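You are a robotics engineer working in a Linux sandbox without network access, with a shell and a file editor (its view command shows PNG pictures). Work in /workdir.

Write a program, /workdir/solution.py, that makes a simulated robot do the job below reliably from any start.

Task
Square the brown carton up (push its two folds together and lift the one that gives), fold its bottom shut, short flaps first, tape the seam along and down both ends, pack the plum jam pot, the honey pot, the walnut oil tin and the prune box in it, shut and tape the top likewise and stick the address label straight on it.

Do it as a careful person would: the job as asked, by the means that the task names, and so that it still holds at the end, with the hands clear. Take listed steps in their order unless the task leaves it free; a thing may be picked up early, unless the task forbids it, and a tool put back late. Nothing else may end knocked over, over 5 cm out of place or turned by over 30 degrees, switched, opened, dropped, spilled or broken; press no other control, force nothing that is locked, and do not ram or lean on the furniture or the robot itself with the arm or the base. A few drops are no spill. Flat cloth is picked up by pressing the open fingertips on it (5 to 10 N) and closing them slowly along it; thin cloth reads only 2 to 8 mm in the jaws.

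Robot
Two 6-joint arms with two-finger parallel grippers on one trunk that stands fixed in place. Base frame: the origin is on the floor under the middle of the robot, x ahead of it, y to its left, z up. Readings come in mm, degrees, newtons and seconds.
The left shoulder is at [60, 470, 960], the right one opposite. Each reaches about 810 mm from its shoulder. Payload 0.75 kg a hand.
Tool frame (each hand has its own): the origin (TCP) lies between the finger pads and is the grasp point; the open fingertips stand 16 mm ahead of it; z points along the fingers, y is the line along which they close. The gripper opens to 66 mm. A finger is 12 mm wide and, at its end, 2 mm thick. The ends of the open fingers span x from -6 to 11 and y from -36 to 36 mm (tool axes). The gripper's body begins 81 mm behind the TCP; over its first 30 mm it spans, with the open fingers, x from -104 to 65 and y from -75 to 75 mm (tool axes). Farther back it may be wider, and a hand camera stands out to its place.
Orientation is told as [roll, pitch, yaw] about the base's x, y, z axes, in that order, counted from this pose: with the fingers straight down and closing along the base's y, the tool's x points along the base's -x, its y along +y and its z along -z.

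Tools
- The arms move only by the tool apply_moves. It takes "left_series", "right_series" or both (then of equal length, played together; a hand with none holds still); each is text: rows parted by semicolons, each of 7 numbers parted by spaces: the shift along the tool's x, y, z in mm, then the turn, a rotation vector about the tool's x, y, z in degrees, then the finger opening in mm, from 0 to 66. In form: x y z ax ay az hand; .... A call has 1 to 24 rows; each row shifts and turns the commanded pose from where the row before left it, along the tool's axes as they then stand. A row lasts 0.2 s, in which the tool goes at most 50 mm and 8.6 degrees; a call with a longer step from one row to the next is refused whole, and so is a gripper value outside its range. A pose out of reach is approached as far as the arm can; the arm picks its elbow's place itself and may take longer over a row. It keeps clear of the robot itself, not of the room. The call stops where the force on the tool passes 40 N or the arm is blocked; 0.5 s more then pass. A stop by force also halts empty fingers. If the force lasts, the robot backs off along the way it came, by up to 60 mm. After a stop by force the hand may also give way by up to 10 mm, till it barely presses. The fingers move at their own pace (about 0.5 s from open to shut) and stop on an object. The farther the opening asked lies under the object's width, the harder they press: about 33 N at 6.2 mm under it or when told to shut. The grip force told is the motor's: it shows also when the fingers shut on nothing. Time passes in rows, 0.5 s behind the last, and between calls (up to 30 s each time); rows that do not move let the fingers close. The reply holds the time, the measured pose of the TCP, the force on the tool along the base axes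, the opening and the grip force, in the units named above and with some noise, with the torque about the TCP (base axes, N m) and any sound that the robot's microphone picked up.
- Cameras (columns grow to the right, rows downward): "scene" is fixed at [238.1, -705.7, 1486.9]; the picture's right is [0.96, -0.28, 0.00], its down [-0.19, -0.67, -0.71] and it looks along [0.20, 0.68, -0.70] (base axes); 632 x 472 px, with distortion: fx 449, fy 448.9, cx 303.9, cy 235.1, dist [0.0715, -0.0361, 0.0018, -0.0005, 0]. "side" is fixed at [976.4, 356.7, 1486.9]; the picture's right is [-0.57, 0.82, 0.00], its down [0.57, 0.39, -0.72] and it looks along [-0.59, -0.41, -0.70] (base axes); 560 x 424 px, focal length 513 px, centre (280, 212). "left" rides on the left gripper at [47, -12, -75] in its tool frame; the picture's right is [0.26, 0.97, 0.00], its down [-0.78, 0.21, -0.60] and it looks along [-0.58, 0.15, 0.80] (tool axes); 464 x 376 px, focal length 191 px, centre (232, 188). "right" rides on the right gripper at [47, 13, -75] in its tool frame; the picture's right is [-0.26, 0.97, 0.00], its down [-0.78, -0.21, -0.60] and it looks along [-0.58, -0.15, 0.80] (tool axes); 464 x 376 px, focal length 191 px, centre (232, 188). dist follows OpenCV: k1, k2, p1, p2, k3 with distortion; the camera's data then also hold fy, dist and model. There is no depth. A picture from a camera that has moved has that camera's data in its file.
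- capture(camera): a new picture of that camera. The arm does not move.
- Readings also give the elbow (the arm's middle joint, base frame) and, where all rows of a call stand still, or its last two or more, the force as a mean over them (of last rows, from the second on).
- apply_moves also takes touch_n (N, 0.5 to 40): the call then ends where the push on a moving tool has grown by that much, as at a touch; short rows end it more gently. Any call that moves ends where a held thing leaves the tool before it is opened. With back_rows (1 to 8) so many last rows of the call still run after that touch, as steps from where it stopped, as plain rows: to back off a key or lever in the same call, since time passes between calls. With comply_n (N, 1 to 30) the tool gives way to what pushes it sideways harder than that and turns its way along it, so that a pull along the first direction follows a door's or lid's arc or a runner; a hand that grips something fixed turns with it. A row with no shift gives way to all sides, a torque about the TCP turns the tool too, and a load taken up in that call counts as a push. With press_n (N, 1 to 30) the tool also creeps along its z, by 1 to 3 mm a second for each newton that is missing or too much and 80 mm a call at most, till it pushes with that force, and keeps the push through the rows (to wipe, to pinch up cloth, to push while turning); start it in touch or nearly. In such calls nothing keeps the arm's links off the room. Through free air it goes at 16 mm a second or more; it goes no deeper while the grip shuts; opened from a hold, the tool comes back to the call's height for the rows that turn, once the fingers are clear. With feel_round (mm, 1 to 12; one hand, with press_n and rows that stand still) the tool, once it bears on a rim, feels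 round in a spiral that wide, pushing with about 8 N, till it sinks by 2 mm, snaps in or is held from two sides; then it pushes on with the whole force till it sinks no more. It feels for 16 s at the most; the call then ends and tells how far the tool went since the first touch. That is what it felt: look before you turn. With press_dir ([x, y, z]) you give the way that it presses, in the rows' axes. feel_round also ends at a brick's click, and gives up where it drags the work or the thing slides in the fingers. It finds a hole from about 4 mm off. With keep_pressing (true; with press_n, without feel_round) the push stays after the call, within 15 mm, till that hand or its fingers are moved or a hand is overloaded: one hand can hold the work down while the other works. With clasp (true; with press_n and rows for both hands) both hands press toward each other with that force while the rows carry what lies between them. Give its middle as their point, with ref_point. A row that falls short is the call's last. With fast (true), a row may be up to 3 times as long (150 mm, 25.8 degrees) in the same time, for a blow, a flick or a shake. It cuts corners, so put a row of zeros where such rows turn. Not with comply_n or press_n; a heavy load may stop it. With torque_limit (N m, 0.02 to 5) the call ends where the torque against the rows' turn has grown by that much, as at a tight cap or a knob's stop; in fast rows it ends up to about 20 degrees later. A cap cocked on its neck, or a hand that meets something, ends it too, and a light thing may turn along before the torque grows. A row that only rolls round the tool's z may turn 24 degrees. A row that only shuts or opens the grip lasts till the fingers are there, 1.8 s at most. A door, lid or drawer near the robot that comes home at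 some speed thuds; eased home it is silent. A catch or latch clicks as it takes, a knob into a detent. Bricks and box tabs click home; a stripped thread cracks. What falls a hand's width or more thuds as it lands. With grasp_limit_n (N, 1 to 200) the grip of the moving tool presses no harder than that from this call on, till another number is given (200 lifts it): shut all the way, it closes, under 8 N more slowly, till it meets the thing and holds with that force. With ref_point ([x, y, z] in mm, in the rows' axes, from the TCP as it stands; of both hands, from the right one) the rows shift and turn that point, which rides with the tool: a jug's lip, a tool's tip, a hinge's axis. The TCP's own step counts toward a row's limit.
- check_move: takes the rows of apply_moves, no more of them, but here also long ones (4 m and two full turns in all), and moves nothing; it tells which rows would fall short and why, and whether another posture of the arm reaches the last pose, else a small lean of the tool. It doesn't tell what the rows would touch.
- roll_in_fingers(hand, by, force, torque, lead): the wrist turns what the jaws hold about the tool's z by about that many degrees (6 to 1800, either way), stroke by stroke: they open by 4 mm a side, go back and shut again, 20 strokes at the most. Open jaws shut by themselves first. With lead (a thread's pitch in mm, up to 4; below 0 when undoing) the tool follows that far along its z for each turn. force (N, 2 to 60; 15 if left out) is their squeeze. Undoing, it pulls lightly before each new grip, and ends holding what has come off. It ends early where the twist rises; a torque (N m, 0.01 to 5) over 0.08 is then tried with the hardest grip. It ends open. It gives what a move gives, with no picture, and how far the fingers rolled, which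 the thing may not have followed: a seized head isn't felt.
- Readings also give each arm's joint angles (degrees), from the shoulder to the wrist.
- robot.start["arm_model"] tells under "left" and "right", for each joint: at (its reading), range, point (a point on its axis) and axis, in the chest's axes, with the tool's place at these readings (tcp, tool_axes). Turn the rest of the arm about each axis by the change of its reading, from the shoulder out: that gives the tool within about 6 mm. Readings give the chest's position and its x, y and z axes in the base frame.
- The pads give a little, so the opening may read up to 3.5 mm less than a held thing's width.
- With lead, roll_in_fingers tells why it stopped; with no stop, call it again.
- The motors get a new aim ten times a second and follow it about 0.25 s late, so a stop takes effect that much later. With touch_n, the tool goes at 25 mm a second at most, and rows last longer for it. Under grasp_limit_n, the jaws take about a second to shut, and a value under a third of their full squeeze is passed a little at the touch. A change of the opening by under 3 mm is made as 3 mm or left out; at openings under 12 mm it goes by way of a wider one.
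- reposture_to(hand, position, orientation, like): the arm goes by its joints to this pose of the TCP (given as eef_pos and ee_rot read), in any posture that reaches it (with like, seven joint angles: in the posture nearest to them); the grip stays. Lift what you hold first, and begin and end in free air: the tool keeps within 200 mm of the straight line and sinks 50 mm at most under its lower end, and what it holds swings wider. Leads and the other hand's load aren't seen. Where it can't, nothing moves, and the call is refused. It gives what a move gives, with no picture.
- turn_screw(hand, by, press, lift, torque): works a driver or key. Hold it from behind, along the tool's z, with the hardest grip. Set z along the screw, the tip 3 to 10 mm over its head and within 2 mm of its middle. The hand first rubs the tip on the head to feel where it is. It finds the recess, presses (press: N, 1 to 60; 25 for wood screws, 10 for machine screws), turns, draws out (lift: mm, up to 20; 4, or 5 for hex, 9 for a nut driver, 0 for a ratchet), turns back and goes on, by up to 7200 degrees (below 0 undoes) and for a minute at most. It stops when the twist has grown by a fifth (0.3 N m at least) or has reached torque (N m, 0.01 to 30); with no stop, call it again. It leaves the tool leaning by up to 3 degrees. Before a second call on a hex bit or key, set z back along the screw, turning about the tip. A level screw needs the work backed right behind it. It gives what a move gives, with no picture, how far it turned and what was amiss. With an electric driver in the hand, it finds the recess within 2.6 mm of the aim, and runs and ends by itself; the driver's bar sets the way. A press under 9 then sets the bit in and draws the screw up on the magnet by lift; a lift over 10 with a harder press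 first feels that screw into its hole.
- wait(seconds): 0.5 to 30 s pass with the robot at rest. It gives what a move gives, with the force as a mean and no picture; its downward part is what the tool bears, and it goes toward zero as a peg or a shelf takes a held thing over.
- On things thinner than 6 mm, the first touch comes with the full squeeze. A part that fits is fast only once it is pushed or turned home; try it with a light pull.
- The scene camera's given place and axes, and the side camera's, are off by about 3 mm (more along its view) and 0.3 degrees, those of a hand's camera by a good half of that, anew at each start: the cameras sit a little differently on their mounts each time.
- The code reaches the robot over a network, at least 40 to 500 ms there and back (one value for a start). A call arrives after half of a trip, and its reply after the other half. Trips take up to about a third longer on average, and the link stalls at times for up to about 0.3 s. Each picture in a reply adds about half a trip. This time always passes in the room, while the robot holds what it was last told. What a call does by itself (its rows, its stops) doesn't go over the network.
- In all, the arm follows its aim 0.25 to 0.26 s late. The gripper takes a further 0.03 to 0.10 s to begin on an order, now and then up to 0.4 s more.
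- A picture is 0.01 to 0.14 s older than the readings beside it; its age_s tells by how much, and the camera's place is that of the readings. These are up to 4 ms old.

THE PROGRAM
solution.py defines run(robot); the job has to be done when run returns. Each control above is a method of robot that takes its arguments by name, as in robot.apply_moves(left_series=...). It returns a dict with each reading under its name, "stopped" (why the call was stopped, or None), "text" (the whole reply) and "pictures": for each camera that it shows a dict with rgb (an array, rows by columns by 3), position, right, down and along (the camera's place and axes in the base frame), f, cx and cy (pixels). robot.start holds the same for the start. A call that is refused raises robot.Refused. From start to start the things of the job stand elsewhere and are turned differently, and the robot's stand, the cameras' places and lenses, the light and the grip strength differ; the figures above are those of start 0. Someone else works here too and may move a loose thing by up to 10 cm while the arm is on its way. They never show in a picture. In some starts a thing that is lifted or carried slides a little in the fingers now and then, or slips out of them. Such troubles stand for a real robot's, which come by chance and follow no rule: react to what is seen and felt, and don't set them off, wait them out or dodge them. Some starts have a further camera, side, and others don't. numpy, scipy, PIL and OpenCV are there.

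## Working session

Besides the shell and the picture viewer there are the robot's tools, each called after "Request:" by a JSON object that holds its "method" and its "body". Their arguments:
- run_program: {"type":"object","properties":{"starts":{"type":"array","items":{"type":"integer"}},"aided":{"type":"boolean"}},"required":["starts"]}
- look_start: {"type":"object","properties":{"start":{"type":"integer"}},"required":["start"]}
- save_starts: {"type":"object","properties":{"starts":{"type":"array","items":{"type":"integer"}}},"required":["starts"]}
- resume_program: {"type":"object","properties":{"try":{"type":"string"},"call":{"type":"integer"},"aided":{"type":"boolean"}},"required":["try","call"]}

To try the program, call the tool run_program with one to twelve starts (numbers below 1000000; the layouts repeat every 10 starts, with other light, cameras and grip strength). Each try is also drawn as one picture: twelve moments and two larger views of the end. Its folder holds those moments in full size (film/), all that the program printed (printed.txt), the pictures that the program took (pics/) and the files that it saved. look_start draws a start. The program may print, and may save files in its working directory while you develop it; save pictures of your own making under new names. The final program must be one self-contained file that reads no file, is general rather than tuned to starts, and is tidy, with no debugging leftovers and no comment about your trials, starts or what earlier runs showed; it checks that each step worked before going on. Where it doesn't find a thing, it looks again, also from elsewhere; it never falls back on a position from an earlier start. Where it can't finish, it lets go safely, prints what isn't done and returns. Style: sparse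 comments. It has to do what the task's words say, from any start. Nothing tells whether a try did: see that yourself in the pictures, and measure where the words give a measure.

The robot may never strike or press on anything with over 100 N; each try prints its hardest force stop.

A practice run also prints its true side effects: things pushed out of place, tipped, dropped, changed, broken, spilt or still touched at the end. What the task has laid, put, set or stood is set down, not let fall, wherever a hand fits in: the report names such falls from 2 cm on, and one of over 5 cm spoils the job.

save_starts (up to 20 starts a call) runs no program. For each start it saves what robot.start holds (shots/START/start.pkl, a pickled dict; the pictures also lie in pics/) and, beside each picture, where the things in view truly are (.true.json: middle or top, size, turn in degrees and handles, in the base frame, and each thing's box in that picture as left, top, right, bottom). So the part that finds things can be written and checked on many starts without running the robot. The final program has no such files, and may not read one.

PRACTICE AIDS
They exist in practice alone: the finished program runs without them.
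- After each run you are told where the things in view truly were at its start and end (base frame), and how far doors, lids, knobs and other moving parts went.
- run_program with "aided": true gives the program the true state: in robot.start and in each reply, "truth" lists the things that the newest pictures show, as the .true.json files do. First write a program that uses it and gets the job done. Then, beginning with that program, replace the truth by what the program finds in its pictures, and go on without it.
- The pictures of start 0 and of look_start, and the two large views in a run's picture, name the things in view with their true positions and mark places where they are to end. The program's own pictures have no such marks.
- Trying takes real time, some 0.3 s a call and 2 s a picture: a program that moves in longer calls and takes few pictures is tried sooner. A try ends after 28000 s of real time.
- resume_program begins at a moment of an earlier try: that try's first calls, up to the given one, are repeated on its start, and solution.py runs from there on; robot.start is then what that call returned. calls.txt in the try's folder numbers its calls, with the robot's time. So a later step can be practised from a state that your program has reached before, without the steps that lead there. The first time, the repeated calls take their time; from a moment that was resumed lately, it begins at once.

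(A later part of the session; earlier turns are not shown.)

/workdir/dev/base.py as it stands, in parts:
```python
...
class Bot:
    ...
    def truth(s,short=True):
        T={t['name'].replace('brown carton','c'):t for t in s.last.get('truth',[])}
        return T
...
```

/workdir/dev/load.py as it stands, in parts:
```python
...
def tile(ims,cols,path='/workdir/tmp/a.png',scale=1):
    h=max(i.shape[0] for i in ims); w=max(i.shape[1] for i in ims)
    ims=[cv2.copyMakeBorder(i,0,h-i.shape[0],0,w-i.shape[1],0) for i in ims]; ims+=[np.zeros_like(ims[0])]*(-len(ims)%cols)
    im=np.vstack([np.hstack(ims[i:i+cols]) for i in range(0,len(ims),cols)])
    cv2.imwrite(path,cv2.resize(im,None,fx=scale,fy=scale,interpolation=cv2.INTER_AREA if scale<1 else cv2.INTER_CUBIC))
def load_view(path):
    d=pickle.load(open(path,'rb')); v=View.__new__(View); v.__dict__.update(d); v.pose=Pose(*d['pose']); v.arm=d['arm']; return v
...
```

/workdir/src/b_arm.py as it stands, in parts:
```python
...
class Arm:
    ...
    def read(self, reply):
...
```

View /workdir/tmp/a.png

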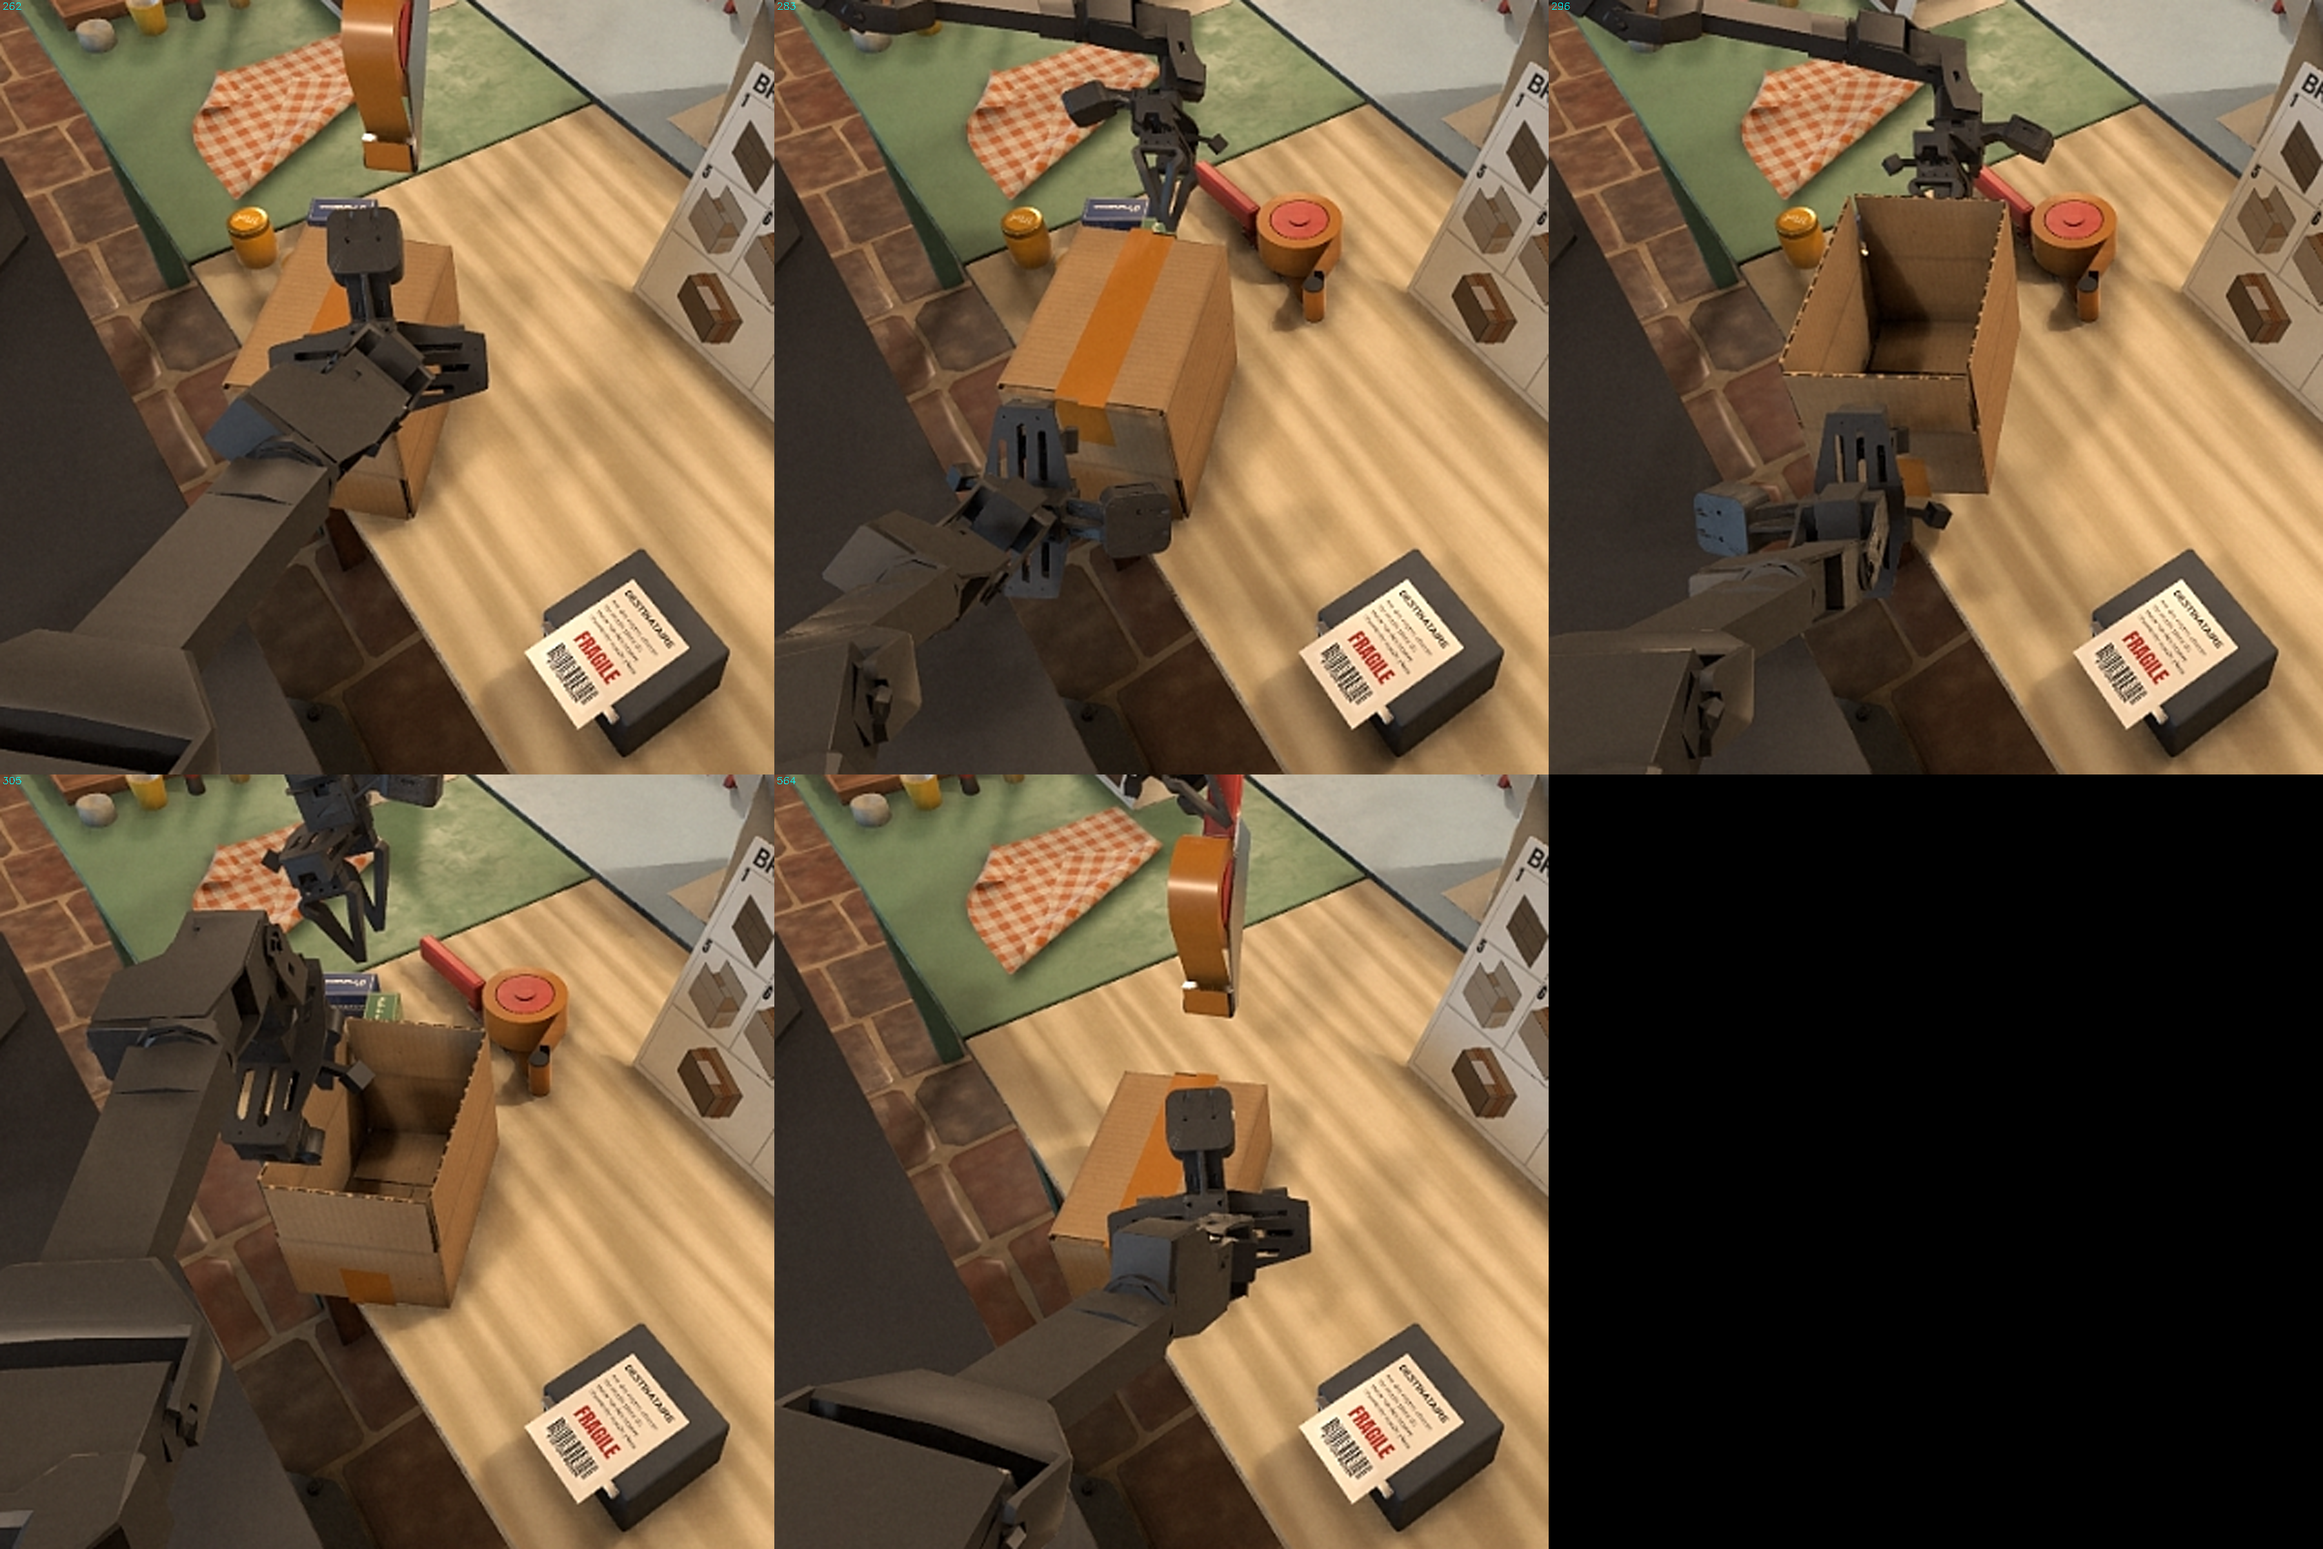

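```bash
cd /workdir && python - <<'E'
exec(open('/workdir/dev/load.py').read())
seen={}
for f in _g.glob('shots/*/pics/*.true.json'):
    d=json.load(open(f))
    for k in d:
        if k!='things': seen[k]=d[k]
    for t in d['things']:
        if any(w in t['name'] for w in ('label','feeder','goal','inside')): seen[t['name']]=t
for k,v in seen.items(): print(k,v)
v=load_view('runs/075_start3/v0564.pkl'); print([ (k,t) for k,t in v.truth.items() if 'label' in k])
fs=sorted(_g.glob('runs/075_start3/film/*.png')); im=cv2.imread(fs[-1]); print(im.shape)
a=cv2.resize(v.rgb[90:330,380:620,::-1],None,fx=3,fy=3,interpolation=cv2.INTER_CUBIC); b=cv2.resize(v.rgb[310:440,270:400,::-1],None,fx=5.5,fy=5.5,interpolation=cv2.INTER_CUBIC)
tile([a,b],2)
E
```

```text
time_s 0.0
brown carton inside {'name': 'brown carton inside', 'top': [428.0, 35.0, 818.0], 'size': [208.0, 138.0], 'yaw': -90.0}
address label {'name': 'address label', 'centre': [410.0, -340.0, 815.0], 'size': [76.0, 114.0, 0.0], 'yaw': -90.0, 'tilt': 0, 'foot_top_z': [814.0, 816.0]}
label feeder {'name': 'label feeder', 'centre': [438.0, -358.0, 777.0], 'size': [120.0, 118.0, 75.0], 'yaw': -73.0, 'tilt': 0, 'foot_top_z': [740.0, 815.0]}
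[('address label', {'name': 'address label', 'centre': [410.0, -340.0, 815.0], 'size': [76.0, 114.0, 0.0], 'yaw': -90.0, 'tilt': 0, 'foot_top_z': [814.0, 816.0]}), ('label feeder', {'name': 'label feeder', 'centre': [436.0, -340.0, 777.0], 'size': [120.0, 118.0, 75.0], 'yaw': -90.0, 'tilt': 0, 'foot_top_z': [740.0, 815.0]})]
(400, 640, 3)
```

View /workdir/tmp/a.png

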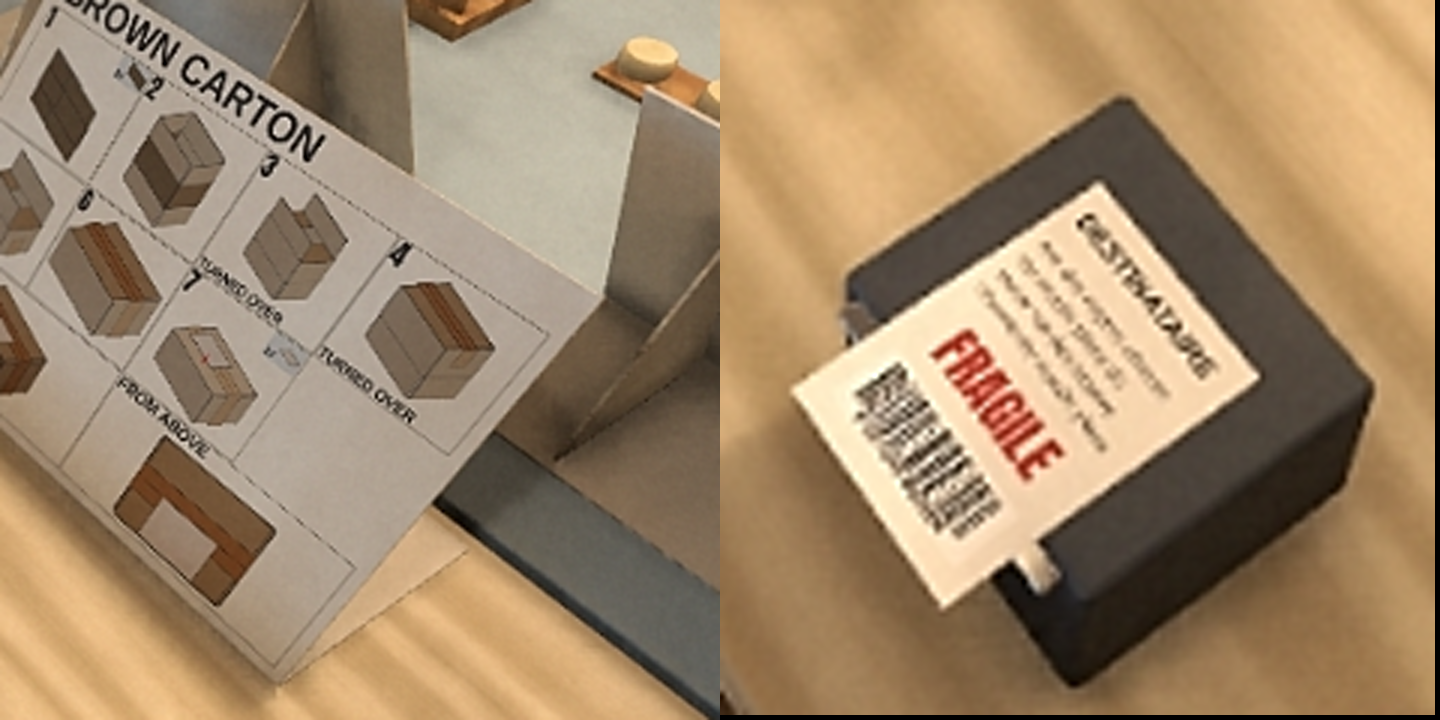

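```bash
cd /workdir; ls; wc -l src/*.py dev/*.py
```

```text
dev
old
pics
runs
shots
solution.py
src
start0
tmp
  130 src/a_geometry.py
  308 src/b_arm.py
  124 src/c_camera.py
   58 src/d_carton.py
  101 src/e_travel.py
  165 src/g_square.py
  123 src/h_shut.py
   74 src/i_tape.py
   69 src/j_pack.py
   43 dev/ba.py
   41 dev/ba2.py
   29 dev/ba3.py
  199 dev/base.py
   12 dev/crops.py
   46 dev/dry.py
  205 dev/load.py
   21 dev/mont.py
    6 dev/sub.py
    8 dev/tips.py
 1762 total
```

```bash
cd /workdir; cat src/a_geometry.py src/b_arm.py
```

```text
import itertools

import cv2
import numpy as np
from scipy import ndimage, sparse
from scipy.optimize import least_squares
from scipy.sparse.csgraph import dijkstra
from scipy.spatial.distance import cdist
from scipy.spatial.transform import Rotation

X, Y, Z = np.eye(3)
DOWN = np.diag([-1.0, 1.0, -1.0])


class Failure(Exception):
    """A step cannot be done."""


def require(condition, complaint):
    if not condition:
        raise Failure(complaint)


def vec(*values):
    return np.array(values, float)


def unit(v):
    return np.asarray(v, float) / np.linalg.norm(v, axis=-1, keepdims=True)


def norm(v):
    return np.linalg.norm(v, axis=-1)


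def sind(angle):
    return np.sin(np.radians(angle))


def cosd(angle):
    return np.cos(np.radians(angle))


def atand(y, x):
    return np.degrees(np.arctan2(y, x))


def wrap(angle, period=360.0):
    return (angle + period / 2) % period - period / 2


def rot_x(angle):
    c, s = cosd(angle), sind(angle)
    return np.array([[1, 0, 0], [0, c, -s], [0, s, c]])


def rot_y(angle):
    c, s = cosd(angle), sind(angle)
    return np.array([[c, 0, s], [0, 1, 0], [-s, 0, c]])


def rot_z(angle):
    c, s = cosd(angle), sind(angle)
    return np.array([[c, -s, 0], [s, c, 0], [0, 0, 1]])


def from_rotvec(degrees):
    return cv2.Rodrigues(np.radians(np.asarray(degrees, float)))[0]


def to_rotvec(matrix):
    return np.degrees(Rotation.from_matrix(matrix).as_rotvec())


def heading(azimuth, elevation=0.0):
    return vec(cosd(azimuth) * cosd(elevation), sind(azimuth) * cosd(elevation), sind(elevation))


def axes(z, x=None, y=None):
    """Rotation with the given z axis and its x (or y) axis as near as possible to the one given."""
    z = unit(z)
    y = unit(np.cross(z, x)) if y is None else unit(y - z * np.dot(y, z))
    return np.column_stack([np.cross(y, z), y, z])


class Pose:
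    def __init__(self, p=(0, 0, 0), R=np.eye(3)):
        self.p, self.R = np.array(p, float), np.array(R, float)

    def __matmul__(self, other):
        if isinstance(other, Pose):
            return Pose(self.p + self.R @ other.p, self.R @ other.R)
        return np.asarray(other, float) @ self.R.T + self.p

    def __add__(self, shift):
        return Pose(self.p + shift, self.R)

    def __sub__(self, shift):
        return Pose(self.p - shift, self.R)

    @property
    def inv(self):
        return Pose(-self.R.T @ self.p, self.R.T)

    @property
    def yaw(self):
        return atand(self.R[1, 0], self.R[0, 0])

    def ahead(self, distance):
        return self + distance * self.R[:, 2]

    def turned(self, rotvec, about):
        R = from_rotvec(rotvec)
        return Pose(about + R @ (self.p - about), R @ self.R)

    def toward(self, other, share):
        turn = to_rotvec(self.R.T @ other.R)
        return Pose(self.p + share * (other.p - self.p), self.R @ from_rotvec(share * turn))

    def gap(self, other):
        return norm(other.p - self.p), norm(to_rotvec(self.R.T @ other.R))

    @staticmethod
    def small(six):
        return Pose(six[:3], from_rotvec(six[3:]))

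    @staticmethod
    def placing(local, point, R):
        """The pose with rotation R that brings its point `local` to `point`."""
        return Pose(point - R @ np.asarray(local, float), R)
JOINTS = [0, 1, 3, 4, 5, 6]
TIP = vec(2.5, 0, 16)
OPEN = 66.0
STIFFNESS = vec(1.1, 4.6, 4.3, 0.8, 1.5, 0.15)  # N m per degree


def block(*spans, step=20):
    """Points spread through a box."""
    ticks = [np.linspace(low, high, int(np.ceil(abs(high - low) / step)) + 1) for low, high in spans]
    return np.stack(np.meshgrid(*ticks, indexing='ij'), -1).reshape(-1, 3)


PALM = np.vstack([block((-25, 25), (-75, 75), (-105, -80), step=26), block((-40, 22), (-22, 22), (-200, -100), step=33),
                  block((-106, -55), (-30, 30), (-140, -95), step=30), block((38, 64), (-24, 24), (-96, -70), step=26)])
FINGER = np.vstack([block((-5 - 25 * k, 9 + 21 * k), (5 * k, 2 + 24 * k), (z, z), step=30)
                    for z in np.arange(16, -66, -10) for k in [min(1, (16 - z) / 60)]])


def dense(poses, speed=20.0, turn=6.0):
    """The poses with more between them."""
    filled = [poses[0]]
    for start, goal in zip(poses, poses[1:]):
        steps = int((np.array(start.gap(goal)) / (speed, turn)).max()) + 1
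        filled += [start.toward(goal, k / steps) for k in range(1, steps + 1)]
    return filled


def hand_points(grip):
    finger = FINGER + Y * grip / 2
    return np.vstack([PALM, finger, finger * vec(1, -1, 1)])


class Arm:
    """Kinematics and state of one arm. Poses are true ones unless they are called nominal."""

    def __init__(self, name, model, chest):
        self.name = name
        points, joint_axes = np.array(model['point'])[JOINTS], np.array(model['axis'])[JOINTS]
        self.range = np.array(model['range'])[JOINTS]
        self.sign = np.sign(joint_axes[0, 2])
        self.shoulder = points[1] + chest
        at = np.array(model['at'])[JOINTS]
        self.upper = (rot_z(self.sign * at[0]) @ rot_y(at[1])).T @ (points[2] - points[1]) * vec(1, 0, 1)
        self.fore = norm(points[4] - points[2])
        self.hand = norm(model['tcp'] - points[4])
        self.offsets, self.base, self.mount = np.zeros(6), Pose(), Pose()
        self.grip, self.push, self.push_at, self.load = OPEN, np.zeros(3), TIP, np.zeros((0, 3))

    def links(self, q):
        """Nominal elbow, wrist and tool pose."""
        swing = rot_z(self.sign * q[0])
        forearm = swing @ rot_y(q[1] + q[2])
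        elbow = self.shoulder + swing @ rot_y(q[1]) @ self.upper
        wrist = elbow + self.fore * forearm[:, 2]
        R = forearm @ rot_z(self.sign * q[3]) @ rot_y(q[4]) @ rot_z(self.sign * q[5])
        return elbow, wrist, Pose(wrist + self.hand * R[:, 2], R)

    def nominal(self, q):
        return self.links(q)[2]

    def pose_at(self, q):
        return self.base @ self.nominal(q + self.offsets)

    def shell(self, q, grip):
        """Balls that stand for the hand and the arm's links: centres and radii."""
        elbow, wrist, tool = self.links(q + self.offsets)
        hand = tool @ np.vstack([hand_points(grip), self.load])
        links = np.vstack([np.linspace(self.shoulder, elbow, 8), np.linspace(elbow, wrist, 10)])
        return self.base @ np.vstack([hand, links]), np.r_[np.zeros(len(hand)), np.full(len(links), 40.0)]

    def nominal_solutions(self, pose):
        w = pose.p - self.hand * pose.R[:, 2] - self.shoulder
        upper, reach = norm(self.upper), norm(w)
        cosine = (reach ** 2 - upper ** 2 - self.fore ** 2) / (2 * upper * self.fore)
        if abs(cosine) > 1:
            return []
        bend, crook = np.degrees(np.arccos(cosine)), atand(self.upper[0], self.upper[2])
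        swing = atand(w[1], w[0])
        q1 = atand(norm(w[:2]), w[2]) - atand(self.fore * sind(bend), upper + self.fore * cosine) - crook
        M = (rot_z(swing) @ rot_y(q1 + bend + crook)).T @ pose.R
        a, b, c = atand(M[1, 2], M[0, 2]), atand(norm(M[:2, 2]), M[2, 2]), atand(M[2, 1], -M[2, 0])
        s = self.sign
        return [vec(s * swing, q1, bend + crook, s * wrap(a + flip), -b if flip else b, s * wrap(c + flip))
                for flip in (0, 180)]

    def margin(self, q):
        """Degrees to the nearest joint limit or to the stretched elbow."""
        return min((q - self.range[:, 0]).min(), (self.range[:, 1] - q).min(), q[2] - 15)

    def solutions(self, pose):
        found = [wrap(q - self.offsets) for q in self.nominal_solutions(self.base.inv @ pose)]
        return [q for q in found if self.margin(q) > 1]

    def joints_for(self, pose, near):
        return min(self.solutions(pose), key=lambda q: norm(q - near), default=None)

    def track(self, poses, q):
        """Joints along closely spaced poses, or None where the arm cannot follow them."""
        path = []
        for pose in poses:
            following = self.joints_for(pose, q)
            if following is None or np.abs(following - q).max() > 50:
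                return None
            q = following
            path.append(q)
        return path

    def can_follow(self, route):
        poses = dense(route)
        return any(self.track(poses, q) for q in self.solutions(poses[0]))

    def read(self, reply):
        get = lambda key: reply[f'{self.name}_{key}']
        R = Rotation.from_euler('xyz', get('ee_rot'), degrees=True).as_matrix() @ DOWN
        self.reading = Pose(get('eef_pos'), R)
        self.q = np.array(get('joint angles'))[JOINTS]
        self.pose = self.pose_at(self.q)
        self.force = np.array(reply.get(f'{self.name}_mean force', get('contact_force')))
        self.width = get('grip_width')

    def forget_aim(self):
        self.aim_q, self.sent = self.q.copy(), self.reading
        self.push, self.lag, self.slip = np.zeros(3), np.zeros(3), np.zeros(6)

    @property
    def aim(self):
        return self.pose_at(self.aim_q)

    def strain(self, q, push):
        """How far the soft joints must be aimed beyond q for the hand to push with this force."""
        if not push.any():
            return 0
        point = self.pose_at(q) @ self.push_at
        return vec(*[(self.pose_at(q + 0.1 * step) @ self.push_at - point) @ push for step in np.eye(6)]) / 1.745 / STIFFNESS

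    def sag(self, q):
        """How far weight and friction leave the joints from their aim."""
        elbow, wrist, tool = self.links(q)
        outward = heading(self.sign * q[0])
        load = (0.55 * (elbow - self.shoulder) + 0.35 * (wrist - elbow) + 0.3 * (tool.p - wrist)) @ outward / 300
        friction = vec(0, 0.2 + 0.85 * abs(load), 0.42, 0.2, 0.2, 0.15)
        return vec(0, 1.7 * load - 0.45, 0.25, 0, 0, 0) - friction * self.slip

    def stairs(self, path):
        """The path with shoulder and elbow moving in turn where their friction would add up."""
        steps, last = [], self.aim_q
        for goal, *rest in path:
            change = goal - last
            if change[1] * change[2] < 0 and min(last[2], goal[2]) < 62:
                parts = int(abs(change[2]) / 2) + 1
                ease = np.sign(change) * vec(0, 0.15, 0.15, 0, 0, 0)
                first, second = np.eye(6)[[1, 2] if change[1] < 0 else [2, 1]]
                for q in np.linspace(last, goal, parts + 1)[1:]:
                    steps += [(q - second * (change / parts + ease), *rest)] * 2 + [(q - first * ease, *rest)] * 2
            else:
                steps.append((goal, *rest))
            last = goal
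        return steps

    def commands(self, steps):
        """Nominal poses and grips to command for these steps, after the present one."""
        commands, self.lag = [(self.sent, self.grip)], np.zeros(3)
        for q, self.grip, self.push in steps:
            self.slip = np.clip(self.slip + np.clip((q - self.aim_q) / 0.15, -1, 1), -1, 1)
            self.aim_q = q
            commands.append((self.nominal(q + self.strain(q, self.push) - self.sag(q)), self.grip))
        return commands

    def row(self, pose, grip):
        step = self.sent.inv @ pose
        six = np.round(np.r_[step.p, to_rotvec(step.R)], 3)
        self.sent = self.sent @ Pose.small(six)
        return ' '.join(f'{value:.3f}' for value in (*six, grip))


class Body:
    """Both arms, with the motions that the job is made of."""

    def __init__(self, robot):
        self.robot = robot
        start = robot.start
        chest = np.round(start['chest position'])
        self.arms = [Arm(name, start['arm_model'][name], chest) for name in ('left', 'right')]
        self.left, self.right = self.arms
        for arm in self.arms:
            arm.read(start)
            arm.forget_aim()

    def call(self, control, **arguments):
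        try:
            reply = getattr(self.robot, control)(**arguments)
        except self.robot.Refused as refusal:
            raise Failure(f'{control} was refused: {refusal}')
        if 'left_eef_pos' in reply:
            for arm in self.arms:
                arm.read(reply)
        return reply

    def play(self, paths, **options):
        """Runs paths {arm: [(joints, grip, push), ...]} of equal length. Returns False if something is in the way.

        Friction in a stretched arm can pass for a force, so a stopped path is taken up again while it makes headway."""
        held = {arm: [(arm.aim_q, arm.grip, arm.push)] for arm in self.arms if arm not in paths}
        for attempt in range(5):
            if self.send({arm: arm.stairs(path) if attempt and held else path for arm, path in paths.items()}, **options):
                return True
            if held:
                self.send(held)
            done = min(np.argmin([norm(q - arm.q) for q, _, _ in path]) for arm, path in paths.items())
            if attempt and not done:
                break
            paths = {arm: path[done:] for arm, path in paths.items()}
        return False

    def send(self, paths, **options):
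        commands = {arm: arm.commands(path) for arm, path in paths.items()}
        rows = {arm: [] for arm in paths}
        for legs in zip(*[zip(own, own[1:]) for own in commands.values()]):
            parts = int((np.array([start.gap(goal) for (start, _), (goal, _) in legs]) / (48, 8.3)).max()) + 1
            for arm, ((start, _), (goal, grip)) in zip(paths, legs):
                rows[arm] += [arm.row(start.toward(goal, k / parts), grip) for k in range(1, parts + 1)]
        for first in range(0, max(map(len, rows.values())), 24):
            series = {f'{arm.name}_series': '; '.join(own[first:first + 24]) for arm, own in rows.items()}
            reply = self.call('apply_moves', **series, **options)
            if reply['stopped'] or 'out of reach' in reply['text']:
                for arm in self.arms:
                    arm.forget_aim()
                return False
        return True

    def follow(self, routes, speed=30.0, turn=6.0, rest=0, **options):
        """Straight moves of all arms in step through waypoints: poses, (pose, grip) or (pose, grip, push)."""
        routes = {arm: route if isinstance(route, list) else [route] for arm, route in routes.items()}
        paths = {arm: [(arm.aim_q, arm.grip, arm.push)] for arm in routes}
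        for waypoints in zip(*routes.values()):
            legs, steps = {}, 1
            for arm, waypoint in zip(routes, waypoints):
                q, *held = paths[arm][-1]
                goal, *given = waypoint if isinstance(waypoint, tuple) else (waypoint,)
                grip, push = given + held[len(given):]
                legs[arm] = arm.pose_at(q), goal, grip, push
                distance, angle = arm.pose_at(q).gap(goal)
                steps = max(steps, int(np.ceil(max(distance / speed, angle / turn, norm(push - held[1]) / 2.5) - 1e-3)))
            shares = np.arange(1, steps + 1) / steps
            for arm, (start, goal, grip, push) in legs.items():
                q, _, pushed = paths[arm][-1]
                path = arm.track([start.toward(goal, share) for share in shares], q)
                if path is None:
                    raise Failure(f'the {arm.name} hand cannot reach {np.round(goal.p)}')
                paths[arm] += [(q, grip, pushed + share * (push - pushed)) for q, share in zip(path, shares)]
        return self.play({arm: path[1:] + path[-1:] * rest for arm, path in paths.items()}, **options)

    def move(self, arm, route, **options):
        return self.follow({arm: route}, **options)

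    def set_grip(self, arm, width, **options):
        return self.play({arm: [(arm.aim_q, width, arm.push)]}, **options)

    def press(self, pushes, **options):
        return self.follow({arm: (arm.aim, arm.grip, vec(*push)) for arm, push in pushes.items()}, **options)

    def lead(self, routes, limit=14.0, speed=8.0, free=None, **options):
        """Follows waypoints one call each, aiming ahead by as much as the hands have lagged.

        The first hand's lag along `free` is left alone."""
        routes = {arm: route if isinstance(route, list) else [route] for arm, route in routes.items()}
        for waypoints in zip(*routes.values()):
            goals = {arm: each if isinstance(each, tuple) else (each,) for arm, each in zip(routes, waypoints)}
            lags = {arm: arm.lag for arm in routes}
            if not self.follow({arm: (goal + arm.lag, *rest) for arm, (goal, *rest) in goals.items()}, speed=speed, **options):
                return False
            for arm, (goal, *_) in goals.items():
                error = goal.p - arm.pose.p
                if free is not None and arm is next(iter(goals)):
                    error -= free * (error @ free)
                lag = lags[arm] + 0.7 * error
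                arm.lag = lag * min(1, limit / max(norm(lag), 1e-6))
        return True

    def settle(self, goals, tolerance=1.5, tries=4, **options):
        """Goes to the goals and takes up what the soft joints leave."""
        for _ in range(tries):
            if not self.lead(goals, rest=1, **options):
                return False
            if all(norm(goal.p - arm.pose.p) < tolerance for arm, goal in goals.items()):
                break
        return True

    def swing(self, arm, goal):
        """Moves by the joints. Rows cannot take the wrist through its straight posture."""
        start = arm.aim_q
        if start[4] * goal[4] < 0:
            before, after = (start + (goal - start) * np.clip((bend * np.sign(goal[4]) - start[4]) / (goal[4] - start[4]), 0, 1)
                             for bend in (-12, 12))
            if not (self.swing(arm, before) and self.reposture(arm, after)):
                return False
        steps = int(np.ceil(np.abs((goal - arm.aim_q) / (4, 4, 4, 6, 6, 7)).max() - 0.01))
        return self.play({arm: [(q, arm.grip, arm.push) for q in np.linspace(arm.aim_q, goal, steps + 1)[1:]]})

    def reposture(self, arm, q):
        goal = arm.nominal(q)
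        angles = Rotation.from_matrix(goal.R @ DOWN).as_euler('xyz', degrees=True)
        reply = self.call('reposture_to', hand=arm.name, position=goal.p.tolist(), orientation=angles.tolist(),
                          like=np.insert(q, 2, 0).tolist())
        arm.aim_q, arm.sent = q, goal
        if reply['stopped']:
            arm.forget_aim()
        return not reply['stopped']
```

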